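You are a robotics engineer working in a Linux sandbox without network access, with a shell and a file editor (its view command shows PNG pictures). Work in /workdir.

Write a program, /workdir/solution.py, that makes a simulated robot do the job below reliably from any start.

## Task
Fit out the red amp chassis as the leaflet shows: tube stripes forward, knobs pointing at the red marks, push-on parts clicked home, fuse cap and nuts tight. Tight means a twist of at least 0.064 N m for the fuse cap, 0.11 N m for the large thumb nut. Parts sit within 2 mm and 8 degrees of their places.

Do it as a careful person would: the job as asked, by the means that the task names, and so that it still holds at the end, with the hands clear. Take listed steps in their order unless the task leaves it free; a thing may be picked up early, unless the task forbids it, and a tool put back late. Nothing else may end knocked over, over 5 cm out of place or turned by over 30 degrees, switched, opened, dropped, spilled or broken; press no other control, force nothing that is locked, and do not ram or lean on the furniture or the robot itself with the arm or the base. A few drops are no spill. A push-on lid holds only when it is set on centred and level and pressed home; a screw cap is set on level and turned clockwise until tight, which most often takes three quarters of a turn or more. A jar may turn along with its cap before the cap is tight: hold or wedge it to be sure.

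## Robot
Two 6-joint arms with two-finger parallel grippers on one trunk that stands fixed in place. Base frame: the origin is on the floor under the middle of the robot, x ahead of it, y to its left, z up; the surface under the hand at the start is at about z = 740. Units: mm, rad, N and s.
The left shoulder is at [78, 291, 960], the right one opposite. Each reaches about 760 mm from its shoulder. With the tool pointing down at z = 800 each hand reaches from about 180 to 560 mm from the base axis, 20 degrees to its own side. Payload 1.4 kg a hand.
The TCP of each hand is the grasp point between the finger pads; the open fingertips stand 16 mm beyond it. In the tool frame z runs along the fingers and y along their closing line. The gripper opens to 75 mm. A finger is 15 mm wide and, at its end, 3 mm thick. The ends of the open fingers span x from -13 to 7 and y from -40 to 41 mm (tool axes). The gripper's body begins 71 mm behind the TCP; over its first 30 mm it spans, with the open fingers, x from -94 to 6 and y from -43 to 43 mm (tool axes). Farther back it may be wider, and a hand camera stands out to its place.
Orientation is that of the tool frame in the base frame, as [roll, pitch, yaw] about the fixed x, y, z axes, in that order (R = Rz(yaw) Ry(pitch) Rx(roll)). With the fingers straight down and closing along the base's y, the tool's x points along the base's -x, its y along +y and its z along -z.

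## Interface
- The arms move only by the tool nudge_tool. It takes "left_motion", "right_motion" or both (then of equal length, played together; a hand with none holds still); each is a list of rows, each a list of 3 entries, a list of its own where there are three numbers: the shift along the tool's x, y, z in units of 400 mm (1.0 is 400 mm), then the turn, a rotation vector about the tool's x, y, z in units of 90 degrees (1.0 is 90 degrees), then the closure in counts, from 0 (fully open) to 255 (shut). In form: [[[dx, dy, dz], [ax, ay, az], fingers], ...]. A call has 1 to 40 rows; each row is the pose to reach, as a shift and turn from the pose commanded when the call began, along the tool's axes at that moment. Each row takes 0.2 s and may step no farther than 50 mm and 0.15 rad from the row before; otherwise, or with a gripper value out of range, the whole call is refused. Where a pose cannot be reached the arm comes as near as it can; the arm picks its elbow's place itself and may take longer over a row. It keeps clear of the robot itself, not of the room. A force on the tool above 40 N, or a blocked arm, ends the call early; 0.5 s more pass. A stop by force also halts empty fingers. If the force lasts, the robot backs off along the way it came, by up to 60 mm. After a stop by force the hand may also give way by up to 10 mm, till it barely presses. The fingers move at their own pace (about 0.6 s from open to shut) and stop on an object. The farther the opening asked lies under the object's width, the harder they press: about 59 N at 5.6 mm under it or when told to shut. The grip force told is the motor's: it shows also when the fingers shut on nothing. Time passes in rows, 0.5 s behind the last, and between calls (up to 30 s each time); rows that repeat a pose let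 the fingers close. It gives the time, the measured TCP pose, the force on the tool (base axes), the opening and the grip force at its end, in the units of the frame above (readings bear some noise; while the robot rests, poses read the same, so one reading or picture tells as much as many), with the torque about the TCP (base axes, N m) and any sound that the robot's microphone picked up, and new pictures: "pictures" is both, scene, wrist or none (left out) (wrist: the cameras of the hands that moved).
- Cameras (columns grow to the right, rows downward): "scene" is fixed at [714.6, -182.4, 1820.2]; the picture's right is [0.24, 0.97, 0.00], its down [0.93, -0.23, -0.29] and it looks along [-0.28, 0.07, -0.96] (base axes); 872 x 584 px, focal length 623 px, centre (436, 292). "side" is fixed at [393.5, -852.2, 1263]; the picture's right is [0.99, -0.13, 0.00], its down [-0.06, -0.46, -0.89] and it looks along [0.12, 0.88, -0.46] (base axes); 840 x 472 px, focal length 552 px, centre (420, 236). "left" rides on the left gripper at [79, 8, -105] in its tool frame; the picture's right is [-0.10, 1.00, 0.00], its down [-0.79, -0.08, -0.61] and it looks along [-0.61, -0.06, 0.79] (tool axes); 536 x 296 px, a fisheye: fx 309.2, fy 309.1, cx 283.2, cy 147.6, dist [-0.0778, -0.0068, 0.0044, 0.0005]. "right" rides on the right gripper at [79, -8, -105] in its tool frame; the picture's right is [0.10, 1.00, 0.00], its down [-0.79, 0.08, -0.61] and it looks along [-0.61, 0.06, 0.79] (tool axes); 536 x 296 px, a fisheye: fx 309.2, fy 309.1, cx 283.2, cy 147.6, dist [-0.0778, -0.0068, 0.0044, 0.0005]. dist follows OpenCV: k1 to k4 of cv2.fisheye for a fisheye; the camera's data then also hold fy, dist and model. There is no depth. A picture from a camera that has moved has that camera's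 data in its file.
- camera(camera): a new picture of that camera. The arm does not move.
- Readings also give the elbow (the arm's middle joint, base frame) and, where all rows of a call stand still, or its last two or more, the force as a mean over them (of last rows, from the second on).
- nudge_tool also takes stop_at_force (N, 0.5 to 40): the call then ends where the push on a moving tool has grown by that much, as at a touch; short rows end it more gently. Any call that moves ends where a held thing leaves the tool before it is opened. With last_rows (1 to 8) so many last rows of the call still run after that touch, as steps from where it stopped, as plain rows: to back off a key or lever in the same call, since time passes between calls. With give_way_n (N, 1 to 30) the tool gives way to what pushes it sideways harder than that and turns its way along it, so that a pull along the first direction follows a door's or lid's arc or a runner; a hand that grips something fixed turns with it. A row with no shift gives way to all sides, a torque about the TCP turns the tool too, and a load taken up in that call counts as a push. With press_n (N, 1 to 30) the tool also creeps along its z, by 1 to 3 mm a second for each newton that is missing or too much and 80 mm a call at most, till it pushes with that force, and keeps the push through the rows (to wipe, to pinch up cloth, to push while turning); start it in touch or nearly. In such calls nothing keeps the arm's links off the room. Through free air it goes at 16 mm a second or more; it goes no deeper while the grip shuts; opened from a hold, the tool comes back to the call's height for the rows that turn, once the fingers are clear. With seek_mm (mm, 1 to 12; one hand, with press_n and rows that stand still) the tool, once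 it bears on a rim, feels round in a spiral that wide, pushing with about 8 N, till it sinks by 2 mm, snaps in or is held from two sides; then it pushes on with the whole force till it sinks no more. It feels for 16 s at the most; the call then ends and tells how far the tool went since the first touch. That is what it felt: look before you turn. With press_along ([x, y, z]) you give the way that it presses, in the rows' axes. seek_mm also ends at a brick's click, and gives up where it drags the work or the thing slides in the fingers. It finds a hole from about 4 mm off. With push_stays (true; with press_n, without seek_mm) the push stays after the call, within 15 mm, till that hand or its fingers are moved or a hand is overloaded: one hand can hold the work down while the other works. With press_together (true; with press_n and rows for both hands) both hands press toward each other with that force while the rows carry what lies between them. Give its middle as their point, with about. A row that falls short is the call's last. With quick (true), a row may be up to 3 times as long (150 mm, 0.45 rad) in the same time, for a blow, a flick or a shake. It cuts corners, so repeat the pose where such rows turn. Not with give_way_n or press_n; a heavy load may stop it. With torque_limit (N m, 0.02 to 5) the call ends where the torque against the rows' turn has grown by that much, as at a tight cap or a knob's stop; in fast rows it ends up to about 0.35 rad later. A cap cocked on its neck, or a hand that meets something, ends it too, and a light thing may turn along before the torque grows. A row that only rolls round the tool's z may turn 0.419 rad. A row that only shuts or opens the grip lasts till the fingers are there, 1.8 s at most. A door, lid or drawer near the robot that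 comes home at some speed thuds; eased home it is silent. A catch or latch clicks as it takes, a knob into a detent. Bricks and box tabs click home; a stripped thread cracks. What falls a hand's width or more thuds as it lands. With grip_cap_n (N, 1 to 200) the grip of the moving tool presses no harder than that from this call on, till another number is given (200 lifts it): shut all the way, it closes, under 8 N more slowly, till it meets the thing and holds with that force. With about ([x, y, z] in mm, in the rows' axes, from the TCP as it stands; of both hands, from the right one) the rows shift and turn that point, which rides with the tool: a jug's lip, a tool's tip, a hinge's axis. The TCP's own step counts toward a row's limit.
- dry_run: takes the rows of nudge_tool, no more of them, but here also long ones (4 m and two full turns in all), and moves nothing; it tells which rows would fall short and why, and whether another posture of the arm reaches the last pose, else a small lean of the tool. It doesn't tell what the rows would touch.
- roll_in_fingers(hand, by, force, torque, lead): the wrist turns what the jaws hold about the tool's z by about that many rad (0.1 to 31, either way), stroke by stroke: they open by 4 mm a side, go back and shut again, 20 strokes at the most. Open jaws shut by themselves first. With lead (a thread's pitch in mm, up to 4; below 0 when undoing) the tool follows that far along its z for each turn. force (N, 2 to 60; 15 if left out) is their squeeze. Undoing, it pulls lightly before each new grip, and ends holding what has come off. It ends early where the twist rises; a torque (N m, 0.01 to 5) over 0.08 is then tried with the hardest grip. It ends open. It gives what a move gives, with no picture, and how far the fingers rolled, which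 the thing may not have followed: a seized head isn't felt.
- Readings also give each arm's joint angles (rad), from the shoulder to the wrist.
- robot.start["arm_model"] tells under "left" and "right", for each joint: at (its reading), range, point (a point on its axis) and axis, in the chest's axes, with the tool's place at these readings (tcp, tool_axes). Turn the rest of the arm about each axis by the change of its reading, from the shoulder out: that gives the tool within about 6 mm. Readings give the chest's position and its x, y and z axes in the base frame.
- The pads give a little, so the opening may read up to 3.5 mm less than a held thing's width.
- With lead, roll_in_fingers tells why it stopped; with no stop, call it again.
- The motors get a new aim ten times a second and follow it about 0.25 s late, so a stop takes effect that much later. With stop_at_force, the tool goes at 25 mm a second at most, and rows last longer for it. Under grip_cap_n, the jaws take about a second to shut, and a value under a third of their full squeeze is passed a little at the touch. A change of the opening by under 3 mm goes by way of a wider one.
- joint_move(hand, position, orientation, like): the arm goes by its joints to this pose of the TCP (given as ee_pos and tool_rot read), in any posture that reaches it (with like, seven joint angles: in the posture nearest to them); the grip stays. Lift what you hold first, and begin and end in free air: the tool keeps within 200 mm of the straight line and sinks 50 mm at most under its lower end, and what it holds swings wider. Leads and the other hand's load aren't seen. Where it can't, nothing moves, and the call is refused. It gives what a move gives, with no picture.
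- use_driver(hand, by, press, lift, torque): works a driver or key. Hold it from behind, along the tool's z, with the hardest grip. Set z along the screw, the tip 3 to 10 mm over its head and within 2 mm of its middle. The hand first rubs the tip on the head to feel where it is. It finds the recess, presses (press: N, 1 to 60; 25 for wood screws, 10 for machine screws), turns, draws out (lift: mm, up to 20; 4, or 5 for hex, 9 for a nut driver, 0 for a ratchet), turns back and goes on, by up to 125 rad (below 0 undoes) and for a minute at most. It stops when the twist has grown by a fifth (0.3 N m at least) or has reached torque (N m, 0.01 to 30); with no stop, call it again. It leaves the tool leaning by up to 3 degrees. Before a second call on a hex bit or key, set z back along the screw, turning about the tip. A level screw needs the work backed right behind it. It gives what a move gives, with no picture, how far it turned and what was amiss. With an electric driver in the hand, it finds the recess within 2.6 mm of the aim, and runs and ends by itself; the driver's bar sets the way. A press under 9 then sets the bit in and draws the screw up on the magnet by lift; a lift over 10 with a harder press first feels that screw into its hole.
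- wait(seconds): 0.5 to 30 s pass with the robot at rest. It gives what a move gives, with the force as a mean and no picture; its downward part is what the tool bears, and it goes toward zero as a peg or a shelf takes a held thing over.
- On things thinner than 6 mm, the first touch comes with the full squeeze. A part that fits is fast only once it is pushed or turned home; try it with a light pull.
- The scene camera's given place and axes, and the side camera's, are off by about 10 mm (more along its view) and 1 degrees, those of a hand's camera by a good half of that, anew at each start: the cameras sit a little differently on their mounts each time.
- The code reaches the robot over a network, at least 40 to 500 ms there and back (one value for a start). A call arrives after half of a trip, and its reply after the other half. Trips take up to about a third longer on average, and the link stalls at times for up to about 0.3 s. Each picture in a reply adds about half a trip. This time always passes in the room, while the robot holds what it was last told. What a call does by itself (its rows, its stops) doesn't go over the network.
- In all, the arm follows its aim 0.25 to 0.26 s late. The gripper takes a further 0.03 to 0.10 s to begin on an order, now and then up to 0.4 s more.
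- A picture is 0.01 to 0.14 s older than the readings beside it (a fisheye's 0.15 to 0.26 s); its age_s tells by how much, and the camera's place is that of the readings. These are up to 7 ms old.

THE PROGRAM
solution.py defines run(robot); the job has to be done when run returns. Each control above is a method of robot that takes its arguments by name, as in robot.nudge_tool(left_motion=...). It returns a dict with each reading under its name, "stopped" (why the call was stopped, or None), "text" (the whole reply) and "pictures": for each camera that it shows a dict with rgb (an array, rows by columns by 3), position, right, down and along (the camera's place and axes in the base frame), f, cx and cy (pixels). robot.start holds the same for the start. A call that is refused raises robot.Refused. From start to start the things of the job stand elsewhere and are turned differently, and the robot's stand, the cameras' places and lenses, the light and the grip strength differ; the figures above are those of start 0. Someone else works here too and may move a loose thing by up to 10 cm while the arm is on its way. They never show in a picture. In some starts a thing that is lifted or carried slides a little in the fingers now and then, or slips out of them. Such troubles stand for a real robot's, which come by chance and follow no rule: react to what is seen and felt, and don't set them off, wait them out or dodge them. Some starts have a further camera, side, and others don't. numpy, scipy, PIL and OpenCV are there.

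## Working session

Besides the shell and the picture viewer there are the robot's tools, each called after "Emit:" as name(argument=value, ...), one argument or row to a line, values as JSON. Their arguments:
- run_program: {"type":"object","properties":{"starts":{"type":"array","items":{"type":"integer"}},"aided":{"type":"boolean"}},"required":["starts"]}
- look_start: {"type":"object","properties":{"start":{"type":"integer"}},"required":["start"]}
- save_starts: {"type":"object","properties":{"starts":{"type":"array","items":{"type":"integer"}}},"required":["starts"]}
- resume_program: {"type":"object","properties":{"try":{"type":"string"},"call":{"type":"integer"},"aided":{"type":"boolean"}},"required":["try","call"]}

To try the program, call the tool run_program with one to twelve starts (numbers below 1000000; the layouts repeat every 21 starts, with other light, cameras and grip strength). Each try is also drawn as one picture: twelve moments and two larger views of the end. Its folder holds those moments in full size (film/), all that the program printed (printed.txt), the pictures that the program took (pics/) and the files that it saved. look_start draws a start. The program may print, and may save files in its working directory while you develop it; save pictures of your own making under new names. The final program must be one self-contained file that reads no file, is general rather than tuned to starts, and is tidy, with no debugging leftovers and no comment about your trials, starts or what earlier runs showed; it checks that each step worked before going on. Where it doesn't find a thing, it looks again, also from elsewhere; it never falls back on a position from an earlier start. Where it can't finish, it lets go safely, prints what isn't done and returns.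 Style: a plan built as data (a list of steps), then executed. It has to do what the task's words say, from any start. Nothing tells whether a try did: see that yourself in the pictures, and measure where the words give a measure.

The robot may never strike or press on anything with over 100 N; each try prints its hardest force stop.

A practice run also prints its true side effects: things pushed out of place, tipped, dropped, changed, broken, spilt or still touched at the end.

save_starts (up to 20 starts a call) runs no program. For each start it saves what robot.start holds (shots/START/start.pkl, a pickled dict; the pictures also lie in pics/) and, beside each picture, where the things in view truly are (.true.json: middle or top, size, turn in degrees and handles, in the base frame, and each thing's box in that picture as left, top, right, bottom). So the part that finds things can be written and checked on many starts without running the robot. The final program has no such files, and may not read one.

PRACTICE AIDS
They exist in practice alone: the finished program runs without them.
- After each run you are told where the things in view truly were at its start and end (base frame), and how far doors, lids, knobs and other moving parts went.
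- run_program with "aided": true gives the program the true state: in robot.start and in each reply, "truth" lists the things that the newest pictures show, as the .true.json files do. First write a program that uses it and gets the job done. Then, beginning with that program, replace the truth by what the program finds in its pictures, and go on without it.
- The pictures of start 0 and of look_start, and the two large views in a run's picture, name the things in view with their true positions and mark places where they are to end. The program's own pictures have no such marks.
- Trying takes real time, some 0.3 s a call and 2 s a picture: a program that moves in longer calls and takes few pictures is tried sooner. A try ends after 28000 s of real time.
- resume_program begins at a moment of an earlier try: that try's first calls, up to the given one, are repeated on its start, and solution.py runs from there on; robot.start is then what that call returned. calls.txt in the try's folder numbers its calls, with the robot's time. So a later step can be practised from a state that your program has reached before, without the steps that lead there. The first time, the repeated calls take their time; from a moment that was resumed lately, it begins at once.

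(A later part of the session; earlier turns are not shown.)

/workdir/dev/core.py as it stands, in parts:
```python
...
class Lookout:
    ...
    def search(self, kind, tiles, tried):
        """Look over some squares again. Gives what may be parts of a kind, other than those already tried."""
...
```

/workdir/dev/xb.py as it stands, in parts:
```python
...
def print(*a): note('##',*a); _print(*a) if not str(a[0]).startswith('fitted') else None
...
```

```bash
cd /workdir; for s in 344 365 386 407; do echo "=== $s"; awk '/==== step 11/,0' runs/029_start$s/trace.txt | grep -v "  pic\|near \|inspected\|sorted" | cut -c1-165 | head -$([ $s = 344 ] && echo 36 || ([ $s = 386 ] && echo 40 || echo 16)); done
```

```text
=== 344
  61  110s ==== step 11 pilot jewel
  65  140s     refined find jewel[ 125.8 -165.9  749.7] t0 y14 | true-est [ 0.2 -0.1 -0.7] t0 y-137
  65  140s plan pick right cost 41.4 final False width 20 FETCH grasp at [-5.8 -4.9 22.8] pick pitch 40
  68  152s    settled pick 0.2deg [-0.6  0.6 -1.6]
  69  152s ## pilot jewel: it is no longer where it was
  74  160s     refined find jewel[ 126.  -166.   749.5] t0 y-13 | true-est [ 0.  -0.  -0.5] t0 y-137
  74  160s ## pilot jewel: no way to take the jewel
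  79  166s     refined find jewel[ 125.8 -166.   749.6] t0 y3 | true-est [ 0.2  0.  -0.6] t0 y-137
  79  166s ## pilot jewel: no way to take the jewel
  85  173s     refined find jewel[ 126.1 -165.8  749.7] t0 y41 | true-est [-0.1 -0.2 -0.7] t0 y-137
  85  173s ## pilot jewel: no way to take the jewel
  89  179s     refined find jewel[ 126.4 -165.5  749.6] t0 y55 | true-est [-0.4 -0.5 -0.6] t0 y-137
  89  179s ## pilot jewel: no way to take the jewel
  93  185s     refined find jewel[ 127.4 -166.3  749.7] t0 y70 | true-est [-1.4  0.3 -0.7] t0 y-137
  93  185s plan pick right cost 45.1 final False width 20 FETCH grasp at [-7.2  2.2 22.8] pick pitch 40
  96  194s    settled pick 0.1deg [ 0.1 -0.3  0.3]
  97  194s     refined fit jewel[ 127.2 -166.   749.2] t0 y70 | true-est [-1.2  0.  -0.2] t0 y-137
  98  196s    slid pick [-16.8   1.5 -25. ]
 101  203s    settled pick 1.3deg [-4.9  0.6 -4.5]
 102  205s    shut 45 N open 0.0
 104  208s    slid let_go [ 6.3 -2.7  5.8]
 104  208s ## pilot jewel: it did not come up in the fingers
 111  220s     refined find jewel[ 160.8 -153.7  749.8] t123 y-106 | true-est [ 1.2  2.7 -0.8] t138 y-21
 111  220s plan pick right cost 30.6 final False width 20 FETCH grasp at [-13.1   1.3   9.5] pick pitch 49
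 114  228s    settled pick 0.1deg [-0.7  0.4  1.7]
 115  228s     refined fit jewel[ 160.1 -152.3  750.2] t123 y-108 | true-est [ 1.9  1.3 -1.2] t138 y-21
 116  231s    slid pick [ 0.4  1.4 -0.1]
 117  233s    settled pick 0.1deg [-0.3  0.3 -0.2]
 118  235s    shut 15 N open 18.2
 119  236s plan carry right cost 16.0 final False width 20 tool pitch 7 to [-170.2 -441.8  748.5] t90
 121  247s    settled hover 0.1deg [ 0.4 -0.4  0.7]
 122  247s    held jewel[-175.5 -449.3  772.6] t90 y-120 | true-est [ 0.5  0.3 -3.6] t107 y28 open 18.2
 123  250s    settled set_down 0.2deg [-0.2 -0.9 -0.1]
 124  251s    slid set_down [ 0.1 -1.   0.7]
 125  252s    slid set_down [ 0.1 -0.3 -0.1]
 126  254s    slid set_down [ 0.4  0.5 -7.4]
=== 365
  61  129s ==== step 11 pilot jewel
  65  162s     refined find jewel[ 126.3 -165.4  749.4] t0 y6 | true-est [-0.3 -0.6 -0.4] t0 y-137
  65  162s plan pick right cost 44.4 final False width 20 FETCH grasp at [-5.  -5.6 22.7] pick pitch 40
  68  172s    settled pick 0.2deg [0.5 0.6 1.1]
  70  172s     refined fit jewel[ 126.5 -166.2  749.3] t0 y6 | true-est [-0.5  0.2 -0.3] t0 y-137
  71  176s    slid pick [-5.7  2.2 -7.6]
  74  183s    settled pick 0.8deg [-1.9  1.1 -2.8]
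  75  185s    shut 45 N open 0.0
  77  189s    slid let_go [ 6.7 -3.3  8.2]
  77  189s ## pilot jewel: it did not come up in the fingers
 145  387s     refined find jewel[-174.7 -108.3  758.5] t141 y77 | true-est [307.7  14.3  -9.5] t138 y-65
 152  411s     refined find jewel[-174.9  107.6  758.1] t163 y-47 | true-est [ 307.9 -201.6   -9.1] t138 y-65
 166  446s     refined find jewel[-173.3  109.4  757.8] t155 y171 | true-est [ 306.3 -203.4   -8.8] t138 y-65
 193  528s plan pick left cost 45.5 final False width 18 FETCH grasp at [ 3.4 -7.7  1.9] pick pitch 35
 196  538s    settled pick 0.1deg [0.1 0.2 0.7]
 197  538s ## pilot jewel: it is no longer where it was
=== 386
  61  109s ==== step 11 pilot jewel
  65  143s     refined find jewel[ 127.1 -164.7  749.3] t0 y20 | true-est [-1.1 -1.3 -0.3] t0 y-137
  65  143s plan pick right cost 49.0 final False width 20 FETCH grasp at [-6.1 -3.8 23. ] pick pitch 39
  68  151s    settled pick 0.3deg [-0.6  0.2 -1.3]
  69  151s     refined fit jewel[ 126.7 -166.8  749.3] t0 y21 | true-est [-0.7  0.8 -0.3] t0 y-137
  70  154s    slid pick [-10.4   0.9 -14.8]
  73  161s    settled pick 1.0deg [-3.9  0.5 -5.2]
  74  162s    shut 45 N open 0.0
  76  166s    slid let_go [10.  -2.4 10.4]
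  76  166s ## pilot jewel: it did not come up in the fingers
  83  178s     refined find jewel[ 158.5 -172.1  747.8] t59 y-58 | true-est [11.5  9.1  1.2] t90 y-180
  83  178s plan pick right cost 24.9 final False width 20 FETCH grasp at [  6.1 -10.6  16.5] pick pitch 45
  86  186s    settled pick 0.2deg [ 0.4 -0.4  1.7]
  87  186s ## pilot jewel: it is no longer where it was
  92  191s     refined find jewel[ 159.3 -166.6  748.5] t59 y-84 | true-est [10.7  3.6  0.5] t90 y-180
  92  191s plan pick right cost 30.4 final False width 20 FETCH grasp at [ 6.1 -8.4 20.1] pick pitch 45
  95  202s    settled pick 0.1deg [ 0.8 -0.2  1.2]
  96  202s     refined fit jewel[ 160.7 -163.7  749. ] t59 y-87 | true-est [ 9.3  0.7 -0. ] t90 y-180
  97  205s    slid pick [-0.3 -0.6 -0.9]
 100  212s    settled pick 0.2deg [0.4 0.5 0.8]
 101  213s    shut 15 N open 0.9
 103  217s    slid let_go [-0.   0.1  2.4]
 103  217s ## pilot jewel: it did not come up in the fingers
 108  222s     refined find jewel[ 169.  -166.8  748.6] t90 y176 | true-est [ 3.   6.8 -0.6] t90 y167
 108  222s plan pick right cost 26.8 final False width 18 FETCH grasp at [-10.4   3.8  17.6] pick pitch 46
 111  233s    settled pick 0.1deg [ 0.   0.2 -0.8]
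 112  233s ## pilot jewel: it is no longer where it was
 117  243s     refined find jewel[ 167.6 -169.   748.5] t90 y-176 | true-est [ 4.4  9.  -0.5] t90 y167
 117  243s plan pick right cost 29.7 final False width 18 FETCH grasp at [-10.4   2.8  19.5] pick pitch 45
 122  255s    settled pick 0.1deg [ 0.5  0.7 -1.5]
 123  255s     refined fit jewel[ 167.  -169.2  748.2] t90 y-176 | true-est [ 5.   9.2 -0.2] t90 y167
 124  258s    slid pick [ 0.3 -1.3  0.6]
 126  262s    settled pick 0.2deg [-0.5  0.4  0.3]
 127  264s    !! fit/pick/shut [] stopped in row 1 (right hand): the held thing left the tool; the commanded pose is now the measured one 
 127  264s ## pilot jewel: stopped in row 1 (right hand): the held thing left the tool; the commanded pose is now the measured one
 132  274s     refined find jewel[ 172.5 -170.4  748.1] t90 y61 | true-est [ 4.5  9.4 -0.1] t90 y148
 132  274s ## pilot jewel: no way to take the jewel
 136  278s     refined find jewel[ 175.7 -165.9  748.4] t90 y145 | true-est [ 1.3  4.9 -0.4] t90 y148
 136  278s ## pilot jewel: no way to take the jewel
 142  284s     refined find jewel[ 176.6 -165.4  749. ] t77 y156 | true-est [ 0.4  4.4 -1. ] t90 y148
=== 407
  60  116s ==== step 11 pilot jewel
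  64  144s     refined find jewel[ 126.2 -165.1  749.5] t0 y-19 | true-est [-0.2 -0.9 -0.5] t0 y-137
  64  144s plan pick right cost 44.7 final False width 20 FETCH grasp at [-2.4 -7.2 22.7] pick pitch 40
  67  155s    settled pick 0.4deg [1.6 0.  1.2]
  68  155s     refined fit jewel[ 129.9 -165.5  750.9] t0 y-17 | true-est [-3.9 -0.5 -1.9] t0 y-137
  69  157s    slid pick [ -6.    1.5 -13.8]
  70  158s    !! pick/settle/shake [] stopped in row 3 (right hand): the force on the tool passed its limit at 40 N (the readings are from after the stop); the comma
  70  158s ## pilot jewel: stopped in row 3 (right hand): the force on the tool passed its limit at 40 N (the readings are from after the stop); the commanded pose i
  75  168s     refined find jewel[ 126.5 -165.3  749.5] t0 y-11 | true-est [-0.5 -0.7 -0.5] t0 y-137
  75  168s ## pilot jewel: no way to take the jewel
  79  174s     refined find jewel[ 126.1 -165.3  749.5] t0 y7 | true-est [-0.1 -0.7 -0.5] t0 y-137
  79  174s ## pilot jewel: no way to take the jewel
  83  181s     refined find jewel[ 127.2 -165.2  749.5] t0 y46 | true-est [-1.2 -0.8 -0.5] t0 y-137
  83  181s ## pilot jewel: no way to take the jewel
  87  186s     refined find jewel[ 126.8 -165.1  749.3] t0 y45 | true-est [-0.8 -0.9 -0.3] t0 y-137
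  87  186s ## pilot jewel: no way to take the jewel
```

```bash
cd /workdir && sed -n '/    def explore/,/    def look_closely/p' src/p8* | tail -n +24; sed -n '/^def board_shape/,/^def easel/p' src/p3*; grep -n "def joint_torques" -A8 src/p1*; grep -h "FETCH" runs/02[789]_*/trace.txt /dev/null | awk '{print $7}' | sort -n | tr '\n' ' '; grep -c FETCH runs/02[789]_*/trace.txt | grep -v ":0"; python3 - <<'EOF'
import re,numpy as np
for l in open('/workdir/runs/029_start386/moves.txt'):
    F=np.array(eval(re.search(r' F(\[.*?\])',l).group(1)))
    if np.linalg.norm(F)>17: print(l[:170].strip())
EOF
grep -n "  pic" runs/029_start386/trace.txt | awk '{print $2,$3,$(NF-2),$(NF-1),$NF}' | awk 'NR%25==0' | tr '\n' ';'
```

```text
            gains = offers.sum(1)
            if count and gains.max(initial=0) < min(4, .12 * len(cells)) or not len(gains):
                return
            self.go_to_best(arm, poses, gains * 4 / gains.max())
            fresh = [self.look(arm)]
            pictures += fresh

    def missing(self):
        return list((Counter([*self.kinds, DISH]) - Counter(part.shape for part in self.world.parts)).elements())

    def loose(self, kind):
        """The loose parts of a kind, the easiest to take first."""
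        parts = [part for part in self.world.parts if part.shape is kind and not part.fitted]
        return sorted(parts, key=self.planner.effort) if len(parts) > 1 else parts

    def sort_out(self, pictures, tiles, leaning=False, refuted=()):
        """Find anew the loose parts on some squares, and any that are missing. Gives what is left to explain."""
        world, on_deck = self.world, tiles[:, Z].max() == DECK
        former = [part for part in world.parts if not part.fitted and world.over_deck(part.middle) == on_deck
                  and length(tiles[:, :2] - part.middle[:2]).min() < TILE * .7]
        world.parts = [part for part in world.parts if part not in former]
        scans = [Scan(picture, world, [*world.parts, *refuted], None, on_deck) for picture in pictures]
        self.take_in(find_parts(scans, [part.shape for part in former] if on_deck else self.missing(), tiles, former, leaning), former)
        return scans

    def take_in(self, found, former):
        for part in found:
            for other in former:
                if other.shape is part.shape:
                    part.succeed(other)
        self.world.parts += found

    def search(self, kind, tiles, tried):
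        """Look over some squares again. Gives what may be parts of a kind, other than those already tried."""
        pictures = []
        if self.busy:
            self.rise(self.busy, OVER_ALL_PARTS - self.busy.pose()[Z, 3])
        for arm in sorted(self.arms, key=lambda arm: arm is not self.busy):
            self.explore(arm, tiles, pictures)
        self.park()
        scans = self.sort_out([*pictures, self.overview()], tiles, True, tried)
        suspects = self.loose(kind) + find_parts(scans, [kind] * (2 + len(tiles) // 200), tiles, [], True, .35)
        return sorted(suspects, key=lambda part: -min(part.score, 2 * kind.least))

    def rise(self, arm, height):
        """Take the hand straight up, as far as it can."""
        path = arm.line(arm.pose(), shift(z=max(height, 0)) @ arm.pose())
        reached = np.cumprod(arm.leeway(path) > min(0, arm.leeway(path[0])) - .005).sum()
        if height > 0 and reached > 1:
            arm.follow(path[:reached], 12)

    def look(self, arm):
        """A picture from the hand's camera, whose pose is fitted to the board and the chassis."""
        world, picture = self.world, arm.picture()
        chassis, learning = world.chassis, len(arm.sightings) < 3
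        if arm.part:
            arm.part.pose = picture.pose @ inverse(arm.mount) @ arm.held
        known = chassis.pose, chassis.cov + DRIFT

        def register(search):
            chassis.pose, chassis.cov = known
            picture.assume(picture.guess, picture.guess_cov)
            if search == "chassis":
                chassis.cov = spread((1e-3, 1e-3, 2), (5, 5, 1e-2))
                slide_roughly([picture], chassis, 110, 20, 3)
            elif search:
                aim_roughly(picture, [chassis, world.board], *search)
            counts = adjust(picture, [chassis, world.board], (8, 6, 4, 3, 2, 2)[not search:], world.hidden)
            count, good = np.sum(counts, 0)
            return good - .35 * count, counts, (picture.pose, picture.cov, chassis.pose, chassis.cov)

        tries = [register((9, 6) if learning else None)]
        (count, good), (others, more) = tries[0][1]
        if good + more < .5 * (count + others) and not learning:
            tries.append(register((1.5, 1.5)))
            if count > 80 and max(counts[0][1] for _, counts, _ in tries) < .35 * count:
                tries.append(register("chassis"))
                tries = tries[:2 + (tries[2][1][0][1] > max(.55 * tries[2][1][0][0], 60))]
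        merit, _, result = max(tries, key=lambda entry: entry[0])
        if merit > (30 if learning else 2):
            picture.pose, picture.cov, chassis.pose, chassis.cov = result
            arm.learn(picture)
        else:
            picture.assume(picture.guess, picture.guess_cov)
            chassis.pose, chassis.cov = known
        arm.anchor(picture)
        return picture

    def look_closely(self, arm, part, earlier):
def board_shape():
    parts = [straight((x, -355, BOARD), (x, 355, BOARD), (way, 0, 0), "mat", "wood", 15) for x, way in ((-210, 1), (110, -1))]
    parts += [straight((-205, side * 360, BOARD), (105, side * 360, BOARD), (0, -side, 0), "mat", "wood", 12) for side in (1, -1)]
    solids = [box(15, 290, -700, -470, TABLE, 850), box(15, 290, 490, 720, TABLE, 850),
              post(*FUSE_STAND, 8.5, BOARD, 761), post(*JEWEL_RING, 9, BOARD, 758)]
    solids += [post(*place, 2.5, BOARD, 754) for place in NUT_PINS]
    solids += [box(-197, -137, side * 51, side * 60, BOARD, 761) for side in (1, -1)]
    for places, outer, inner, top in ((BIG_RINGS, 18.9, 10, 765.9), (SMALL_RINGS, 13.8, 6.7, 759.6)):
        for place in places:
            parts += [circle((*place, top), inner, "hole", "ring", 12), circle((*place, top), outer, "ring", "bark", 12)]
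            solids.append(post(*place, outer, BOARD, top))
    return Fixture(np.vstack(parts), solids)


def easel_shape():
190:def joint_torques(q, point, force):
191-    """The joint torques that press with a force at a point, both from the shoulder."""
192-    return np.stack([(np.cross(point - frame[..., :3, 3], force) * frame[..., :3, axis]).sum(-1)
193-                     for frame, (axis, _) in zip(joint_frames(q), LINKS)], -1)
194-
195-
196-def sag(q):
197-    """How far the hand's weight bends each joint beyond its reading."""
198-    return GIVE * joint_torques(q, carry(joint_frames(q)[-1], [(0, 0, 70)])[..., 0, :], (0, 0, -1))
6.1 6.3 6.3 6.6 6.7 6.9 7.1 7.1 7.4 7.5 7.6 7.7 7.9 8.0 8.1 8.2 8.3 8.5 8.7 9.1 9.5 9.6 9.7 9.7 10.2 11.0 11.7 11.8 11.8 11.9 13.3 15.8 16.9 24.9 26.8 27.2 29.4 29.7 29.9 30.4 30.6 33.2 36.0 39.4 39.6 41.4 42.9 44.4 44.6 44.7 44.8 45.1 45.5 45.8 46.0 46.2 48.4 49.0 runs/027_start303/trace.txt:3
runs/027_start304/trace.txt:4
runs/027_start305/trace.txt:1
runs/027_start306/trace.txt:2
runs/027_start307/trace.txt:2
runs/027_start308/trace.txt:1
runs/027_start313/trace.txt:2
runs/027_start314/trace.txt:1
runs/028_start294/trace.txt:2
runs/028_start296/trace.txt:2
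runs/028_start297/trace.txt:1
runs/028_start298/trace.txt:1
runs/028_start299/trace.txt:2
runs/028_start300/trace.txt:1
runs/028_start301/trace.txt:2
runs/028_start302/trace.txt:3
runs/028_start318/trace.txt:4
runs/028_start319/trace.txt:2
runs/028_start323/trace.txt:1
runs/029_start344/trace.txt:3
runs/029_start365/trace.txt:3
runs/029_start386/trace.txt:10
runs/029_start407/trace.txt:5
57 103s [0.6 0.2] -0.0;142 284s [1.1 1.2] 0.3;193 372s 2. ] 0.5;247 514s [0.6 2.5] 0.6;300 648s [0.7 2.7] 0.5;353 790s [0.5 2.4] 0.6;407 928s [0.5 2.5] 0.5;461 1076s [0.2 2.6] 0.5;516 1220s [0.7 2.5] 0.6;568 1370s [0.5 2.2] 0.6;627 1528s [0.5 2.5] 0.6;679 1658s [0.3 2.5] 0.6;733 1793s [0.6 2.4] 0.6;787 1958s [0.6 2.2] 0.6;842 2105s [0.7 2.3] 0.6;
```

```bash
cd /workdir && wc -l src/*.py && cat dev/s1.py
```

```text
   203 src/p1_geometry.py
   233 src/p2_pictures.py
   290 src/p3_shapes.py
   249 src/p4_world.py
   269 src/p5_arm.py
   310 src/p6_planning.py
   341 src/p7_finding.py
   313 src/p8_looking.py
   415 src/p9_fitting.py
  2623 total
SUBSETS={n:[11] for n in range(330,500)}
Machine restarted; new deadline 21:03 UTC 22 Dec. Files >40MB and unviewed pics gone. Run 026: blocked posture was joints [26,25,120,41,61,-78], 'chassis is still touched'
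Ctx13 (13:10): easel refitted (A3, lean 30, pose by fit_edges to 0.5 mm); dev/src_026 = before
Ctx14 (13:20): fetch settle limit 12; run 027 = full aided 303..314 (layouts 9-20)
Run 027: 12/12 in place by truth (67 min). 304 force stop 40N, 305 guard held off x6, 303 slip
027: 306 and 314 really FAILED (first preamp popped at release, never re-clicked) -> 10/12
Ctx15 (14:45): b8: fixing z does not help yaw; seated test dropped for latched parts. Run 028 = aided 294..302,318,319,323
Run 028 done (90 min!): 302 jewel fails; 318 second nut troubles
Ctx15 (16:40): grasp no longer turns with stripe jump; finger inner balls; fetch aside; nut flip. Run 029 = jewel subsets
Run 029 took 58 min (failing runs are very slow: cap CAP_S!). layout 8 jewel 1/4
```

```bash
cd /workdir && cat src/p9_fitting.py | head -420
```

```text
# ---------------------------------------------------------------- handling and fitting

PATIENCE = 2000          # seconds for one step
GENTLE_SQUEEZE, STROKE_SQUEEZE, HOLD_DOWN = 15, 33, 4     # N
TIGHT = .18              # N m: well over what the cap and the nuts need
RING_RIMS = [(14.5, 7)]
PROBES = 1.05 * np.sqrt(np.arange(26))[:, None] * turn(Z, np.arange(26) * 137.5 * DEG)[:, :2, X]


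class Fitter(Lookout):
    """Takes the parts and fits them."""

    def __init__(self, robot, plan):
        super().__init__(robot, [step.kind for step in plan])
        self.plan, self.step = plan, None

    def undone(self):
        return [step for step in self.plan if all(part.fitted is not step for part in self.world.parts)]

    def behind(self):
        """Whether the part of an earlier step has come loose."""
        return any(step in self.undone() for step in self.plan[:self.plan.index(self.step)])

    def seat(self, step):
        return self.world.chassis.pose @ shift(*step.place)

    @staticmethod
    def ready(part):
        """Whether a part may go straight to its seat: its marks must be known, and the little jewel be taken squarely."""
        return part.known and (upright(part.pose) or part.shape is not JEWEL)

    def goal(self, step, part):
        """The part's seat or, till it is ready for that, a stand on which its marks should face the robot."""
        if self.ready(part):
            return Goal(self.seat(step), step.hover, bool(step.turns))
        arm = min(self.arms, key=lambda arm: length(arm.root()[:3, 3] - part.middle))
        spot = put_down(part.shape, self.planner.stand([arm], part))
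        return Goal(spot @ turn(Z, np.arctan2(*(spot - arm.root())[1::-1, 3])))

    def fit(self, step):
        """Do one step of the plan, through as many grips and tries as it takes, unless an earlier one comes undone."""
        part = next((part for part in self.world.parts if part.shape is step.kind and self.over_seat(step, part.pose)), None)
        pictures, holder, tries, troubled, begun, self.step = [], None, 0, False, self.clock, step
        for _ in range(25):
            if self.clock > begun + PATIENCE:
                break
            place = None
            try:
                if troubled:
                    holder, troubled = self.recover(holder, step), False
                if not holder:
                    if self.behind():
                        return
                    if not (part in self.world.parts and self.over_seat(step, part.pose)):
                        part = self.find(step.kind, part, pictures)
                    pictures, place = [], part.middle
                    move = self.planner.plan_pick(part, self.goal(step, part))
                    holder, tries = move.arm, 2 * (move.target is None)
                    self.pick(part, move, step)
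                move = self.planner.plan_carry(holder, self.goal(step, part), tries < 2 and not self.behind())
                place = move.target[:3, 3]
                if move.final and self.ready(part):
                    tries += 1
                    self.hover(holder, move.target, step.hover)
                    target = self.insert(holder, move.target, step.rims)
                    part.fitted = step
                    step.fasten(self, holder, step, target)
                    self.check(holder, step, part)
                    if self.world.clicks < sum(other.latched for other in self.world.parts):
                        self.world.loosen()
                    return
                self.hover(holder, move.target, 25)
                pictures, holder = [self.set_down(holder, move.target)], None
            except Trouble as trouble:
                print(f"{step.name}: {trouble}")
                troubled = True
                self.world.failures += [place] * (place is not None)
                if part:
                    part.fitted = None
        raise Lost(f"the {step.name} does not go on")

    @property
    def clock(self):
        return max(arm.reading["time_s"] for arm in self.arms)

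    def over_seat(self, step, pose):
        """Whether a part at this pose would rest on its seat."""
        off = (pose - self.seat(step))[:3, 3]
        return length(off[:2]) < 6 and -8 < off[Z] < step.rims[0][0] + 2

    def recover(self, arm, step):
        """Get clear after some trouble. Gives the arm if it still holds its part."""
        if not (arm and arm.part):
            return None
        part, pose = arm.part, arm.pose() @ arm.held
        if self.holds(arm):
            height = carry(pose, part.shape.hull)[:, Z].min() - self.seat(step)[Z, 3]
            if self.lifts(arm, step.hover - height if height > -15 else 20):
                return arm
        part.pose, arm.part = pose, None
        if not self.over_seat(step, pose):
            self.world.parts.remove(part)
        self.let_go(arm, part)
        return None

    # -- taking and putting down

    @staticmethod
    def holds(arm):
        return arm.opening > min(.55 * arm.width, arm.width - 4.5)

    def lifts(self, arm, height):
        """Take the held part up. Gives whether it came along."""
        self.rise(arm, height)
        if (arm.pose_at(arm.aim) - arm.pose())[Z, 3] < 12:
            return True
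        arm.relax()
        return False

    def pick(self, part, move, step):
        arm, kind, seated = move.arm, part.shape, self.over_seat(step, part.pose)
        part.missed = [*part.missed, part.pose @ move.grasp]
        self.go(arm, self.planner.standoff(arm, part.pose @ move.grasp, move.width + move.room), move.width + move.room + 1)
        arm.settle(tolerance=3)
        picture, others = self.look(arm), [other for other in self.world.parts if other is not part]
        cov = resting_spread(part, 1.5, 1.2, .7)
        scan = Scan(picture, self.world, others, part.middle, self.world.over_deck(part.middle) and not seated)
        pose, score = best_near([scan], kind, part.pose, cov)
        if score < .15 * kind.least and len(part.missed) == 1:
            raise Trouble("it is no longer where it was")
        planned, part.pose = part.pose, pose
        refine(part, [picture], self.world, cov)
        hand, arm.width = part.variant_like(planned) @ move.grasp, move.width
        arm.slide(hand)
        arm.settle(hand, limit=12 if move.target is None else 5)
        arm.shut(kind.squeeze if upright(part.pose) or kind.extent > 35 else GENTLE_SQUEEZE)
        if self.holds(arm) and arm.opening < move.width + 3:
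            arm.part, arm.held, arm.taken = part, squared(kind, inverse(arm.pose()) @ part.pose), part.pose
            arm.width = min(move.width, arm.opening + 2)
            part.doubt(2 if upright(part.pose) else 6)
            part.latched = seated
            lifted, part.latched = self.lifts(arm, step.hover if seated else 30), False
            if lifted:
                part.missed, part.score = part.missed[:-1], max(part.score, 2 * kind.least)
                return
            arm.part = None
        elif seated and not self.holds(arm):
            self.world.parts.remove(part)
        self.let_go(arm, part)
        raise Trouble("it did not come up in the fingers")

    def hover(self, arm, target, height):
        """Bring the held part over a target, and look where the hand has got to."""
        self.go(arm, shift(z=height) @ target @ inverse(arm.held))
        if not self.holds(arm):
            raise Trouble("it has slipped out of the fingers")
        arm.settle(tolerance=3)
        self.look(arm)

    def set_down(self, arm, target):
        """Stand or lay the held part on the bench or in a ring. Gives a picture of it there."""
        part, grasp = arm.part, inverse(arm.held)
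        if part.shape in (POWER, RECTIFIER) and in_holder(part.shape, target):
            with suppress(Astray):
                target = self.insert(arm, target, RING_RIMS)
            heights = [min(self.height(arm, target) - 4, 2), -4]
        else:
            arm.settle(shift(z=24) @ target @ grasp, 1)
            heights = 12, 4, -4
        for height in heights:
            arm.slide(shift(z=height) @ target @ grasp, speed=3)
            if (arm.pose() - arm.pose_at(arm.aim))[Z, 3] > 4.5:
                break
        self.release(arm)
        part.pose, part.missed = put_down(part.shape, shift(*(part.pose - target)[:2, 3]) @ target), []
        part.doubt(2 if upright(target) else 10)
        return self.look(arm)

    def release(self, arm):
        """Let go of the held part; of a clicked-in one, which a light pull would loosen, while pressing on it."""
        force = HOLD_DOWN * arm.part.latched
        arm.relax(force)
        part, arm.part.pose, arm.part = arm.part, arm.pose() @ arm.held, None
        self.let_go(arm, part, force)

    def let_go(self, arm, part, force=0):
        opening = self.planner.widest(arm, part, max(arm.width, arm.opening))
        clear = self.planner.standoff(arm, arm.pose(), opening)
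        arm.open_to(opening, force)
        arm.slide(clear)

    # -- fitting

    @staticmethod
    def height(arm, target):
        """How far the held part's underside still is over its target."""
        hull = arm.part.shape.hull
        return carry(arm.pose() @ arm.held, hull[hull[:, Z] == 0])[:, Z].max() - target[Z, 3]

    def insert(self, arm, target, rims):
        """Lower the held part into its place, finding the way in at each rim. Gives the target as it was felt."""
        above, arm.clicked = shift(z=rims[0][0] + 4) @ target @ inverse(arm.held), False
        if not upright(arm.taken):
            arm.shut(arm.part.shape.squeeze)
        arm.slide(above)
        for _ in range(2):
            arm.settle(above)
            self.look(arm)
            if length((arm.pose() @ arm.held - target)[:2, 3]) < .8:
                break
        for rim, sunk in rims:
            target = self.probe(arm, target, rim, sunk)
        return target

    def probe(self, arm, target, rim, sunk):
        """Dip the held part at places ever farther from its target, till it sinks past a rim."""
        kind, grasp, rests, undone = arm.part.shape, inverse(arm.held), [], self.undone()

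        def dip(before, place):
            level = np.median(rests) if rests else rim
            bottom = min(level - 7, sunk - 3)
            stops = [(before, level + 3)] * 2 + [(place, height) for height in (level + 3, level + 3, level + .5, level - 3, bottom, bottom)]
            arm.send(arm.solve(np.array([shift(*xy, height) @ target @ grasp for xy, height in stops])))
            if self.undone() != undone:
                raise Trouble("a part that was fitted has come loose")
            return self.height(arm, target)

        arm.slide(shift(z=rim + 4) @ target @ grasp, speed=6)
        for before, place in zip(np.vstack([PROBES[:1], PROBES]), PROBES):
            rests.append(dip(before, place))
            if arm.clicked or rests[-1] < sunk:
                return shift(*place) @ target
            if len(rests) >= 7 and np.ptp(rests) > (rim - sunk) / 2:
                deepest = PROBES[:len(rests)][np.array(rests) < min(rests) + np.ptp(rests) / 4].mean(0)
                dip(place, deepest)
                return shift(*deepest) @ target
        if kind.hole and rim > kind.middle[Z]:
            arm.part.odds = arm.part.odds - (3, 0)
        raise Astray("it does not find its way in")

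    def push_home(self, arm, target, forces=(4, 8, 14, 20, 25)):
        """Press ever harder till something clicks."""
        for force in forces:
            if not (arm.clicked or self.behind()):
                arm.press([arm.aim] * 2, target[:3, 3], force)
        return arm.clicked and not self.behind()

    def click(self, arm, step, target):
        arm.slide(shift(z=-2) @ target @ inverse(arm.held), speed=3)
        if not self.push_home(arm, target):
            arm.part.doubt(25)
            raise Trouble("it does not click home")
        self.release(arm)
        if not arm.clicked:
            raise Trouble("something has popped loose")

    def click_from_above(self, arm, step, target):
        """For a part that the fingers may not take all the way: if need be, let go and press on its top."""
        part = arm.part
        self.push_home(arm, target, (4, 8))
        self.release(arm)
        tips = hand_balls(0, 0)[:, :3]
        hand = framed(arm.pose()[:3, :3], (0, 0, 0))
        lowest = carry(hand, tips[tips[:, Z] > 15])
        tip = np.average(lowest, 0, np.exp(-lowest[:, Z]))
        hand = shift(*target[:3, 3] - tip + (0, 0, step.kind.height)) @ hand
        if not arm.clicked:
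            arm.shut(20)
            arm.slide(shift(z=20) @ hand, shift(z=8) @ hand)
            arm.settle(shift(z=7) @ hand)
            arm.slide(shift(z=-3) @ hand, speed=2)
            part.latched, part.fitted = self.push_home(arm, target), step
            arm.slide(shift(z=30) @ hand)
        if not arm.clicked:
            raise Trouble("it does not click home")

    def leave(self, arm, step, target):
        """For a part that only rests in its place."""
        arm.slide(shift(z=max(step.rims[0][0] - 15, -3)) @ target @ inverse(arm.held), speed=3)
        if self.height(arm, target) > step.rims[0][1]:
            raise Trouble("it does not go down into its place")
        self.release(arm)

    def screw(self, arm, step, target):
        """Start the part on its thread and turn it clockwise, stroke by stroke, till it stands up to the twist."""
        part, grasp, height = arm.part, inverse(arm.held), self.height(arm, target)
        first, last = self.planner.stroke(arm, target)

        def angle():
            middle = (first + last) / 2
            return middle + heading(turn(Z, -middle) @ inverse(target) @ arm.pose_at(arm.aim) @ inverse(grasp))

        def sweep(end, up=0):
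            angles = np.linspace(angle(), end, int(abs(end - angle()) / .125) + 2)
            return arm.solve(shift(z=height + up) @ target @ turn(Z, angles) @ grasp)

        for aside in np.diff(PROBES[::3], axis=0):
            arm.press(sweep(last), target[:3, 3], 3)
            arm.send(sweep(last))
            height = self.height(arm, target)
            arm.slide(shift(z=10) @ arm.pose_at(arm.aim), speed=3)
            if height < step.rims[0][1] - 4.5:
                if 180 in step.kind.tilts:
                    arm.held, arm.taken = arm.held @ step.kind.flip, arm.taken @ step.kind.flip
                raise Trouble("it slides past its thread, as if upside down")
            if self.height(arm, target) < height + 4:
                break
            target = shift(*aside) @ target
            arm.send(sweep(first, 10))
            arm.slide(shift(z=-12) @ arm.pose_at(arm.aim), speed=3)
        else:
            raise Trouble("the thread does not take")
        arm.send(sweep(last))
        arm.part, part.pose, stops, turns = None, shift(z=height) @ target, 0, 0
        for _ in range(int(2 * step.turns * 2 * np.pi / (first - last)) + 4):
            try:
                arm.open_to(arm.width + 9)
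                arm.send(sweep(first))
                arm.shut(STROKE_SQUEEZE)
                arm.send(sweep(last), torque_limit=TIGHT * (1 + stops / 3 * (turns < .6 * step.turns)))
                stops = 0
            except Tight:
                stops += 1
            except Trouble as trouble:
                print(f"{step.name}: {trouble}")
            stroke = (first - angle()) / (2 * np.pi)
            turns, height = turns + stroke, max(height - .65 * stroke, 0)
            tight = stops >= (2 if turns > .6 * step.turns else 4)
            if tight:
                break
        arm.relax()
        self.let_go(arm, part)
        if not tight:
            raise Trouble("it does not get tight")

    def check(self, arm, step, part):
        """Look whether the part sits in its place and faces the right way."""
        kind, seat, world = step.kind, self.seat(step), self.world
        if kind.keyed:
            part.pose, part.odds, pictures = seat, np.zeros(len(part.odds)), [self.look(arm)]
            part.odds[np.r_[-4:5] % len(part.odds)] = 1.5
            cov = recast(spread((.4, .2, .4), (1, 1, 2.5)) + spread((2.5, 0, 0) if kind is GUARD else (0, 0, 8 * (kind is KNOB)), 0),
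                         shift(*kind.middle))
            for count in (2, 3, 4):
                pictures.append(self.look_closely(arm, part, pictures))
                others = [other for other in world.parts if other is not part]
                scans = [Scan(picture, world, others, part.middle) for picture in pictures]
                part.pose, score = best_near(scans, kind, part.pose, cov)
                refine(part, pictures[-1 - (count == 2):], world, cov)
                off = inverse(seat) @ part.pose
                turned = abs(wrapped(heading(off) * 2) / 2 if kind is GUARD else heading(off))
                seated = part.latched or carry(off, kind.hull[kind.hull[:, Z] == 0])[:, Z].max() < 4.5
                if part.within(5) > .8 and turned < 4 * DEG and seated:
                    break
            if not (part.known and turned < 5.5 * DEG and seated):
                raise Trouble("it does not sit as the leaflet shows")
        part.pose = seat

    def finish(self):
        """Put down whatever is held and take the hands away."""
        for arm in self.arms:
            if arm.part and self.holds(arm):
                target = self.planner.plan_carry(arm, Goal(self.planner.free_spot([arm], arm.part)), False).target
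                self.go(arm, shift(z=20) @ target @ inverse(arm.held))
                self.set_down(arm, target)
        self.park()


# ---------------------------------------------------------------- the plan

@dataclass(eq=False)
class Step:
    name: str
    kind: Kind
    place: tuple          # of the part's origin on the chassis
    hover: float          # from how far over that place it is lowered
    rims: list            # the heights at which it has to find its way in, each with the one under which it is in
    fasten: object
    turns: float = 0      # that its thread takes


PLAN = [
    Step("first preamp tube", PREAMP, (TUBE_ROW, NOVALS[1], 810.3), 23, [(9, 3.8)], Fitter.click),
    Step("second preamp tube", PREAMP, (TUBE_ROW, NOVALS[0], 810.3), 23, [(9, 3.8)], Fitter.click),
    Step("first shield", SHIELD, (TUBE_ROW, NOVALS[1], DECK), 74, [(55, 47), (11.7, 4)], Fitter.click),
    Step("second shield", SHIELD, (TUBE_ROW, NOVALS[0], DECK), 74, [(55, 47), (11.7, 4)], Fitter.click),
    Step("rectifier", RECTIFIER, (TUBE_ROW, OCTALS[2], 806.5), 29, [(15.5, 8.4)], Fitter.click),
    Step("first power tube", POWER, (TUBE_ROW, OCTALS[0], 806.5), 29, [(15.5, 8.4)], Fitter.click),
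    Step("second power tube", POWER, (TUBE_ROW, OCTALS[1], 806.5), 29, [(15.5, 8.4)], Fitter.click),
    Step("first knob", KNOB, (PANEL_ROW, SHAFTS[2], 807), 26, [(13, 5.5)], Fitter.click),
    Step("second knob", KNOB, (PANEL_ROW, SHAFTS[1], 807), 26, [(13, 5.5)], Fitter.click),
    Step("third knob", KNOB, (PANEL_ROW, SHAFTS[0], 807), 26, [(13, 5.5)], Fitter.click),
    Step("fuse", FUSE, (PANEL_ROW, FUSE_HOLDER, 805), 32, [(19, 14)], Fitter.leave),
    Step("pilot jewel", JEWEL, (PANEL_ROW, LAMP, 807.5), 20, [(7, 3)], Fitter.click_from_above),
    Step("fuse cap", CAP, (PANEL_ROW, FUSE_HOLDER, 818), 31, [(6, 4)], Fitter.screw, 3),
    Step("guard", GUARD, (TUBE_ROW, np.mean(POSTS), 914.5), 25, [(9.5, 5)], Fitter.leave),
    Step("first thumb nut", NUT, (TUBE_ROW, POSTS[0], 925.5), 21, [(7.5, 6)], Fitter.screw, 6.2),
    Step("second thumb nut", NUT, (TUBE_ROW, POSTS[1], 925.5), 21, [(7.5, 6)], Fitter.screw, 6.2),
]


def run(robot):
    fitter = Fitter(robot, PLAN)
    try:
        fitter.begin()
        for _ in range(2 * len(PLAN)):
            for step in fitter.undone()[:1]:
                fitter.fit(step)
    except (Lost, Trouble, robot.Refused) as reason:
        print(f"Stopped: {reason}.")
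    try:
        fitter.finish()
    except (Trouble, robot.Refused) as reason:
        print(f"Could not clear the hands: {reason}.")
    print("Not done:", ", ".join(step.name for step in fitter.undone()) or "nothing")
```

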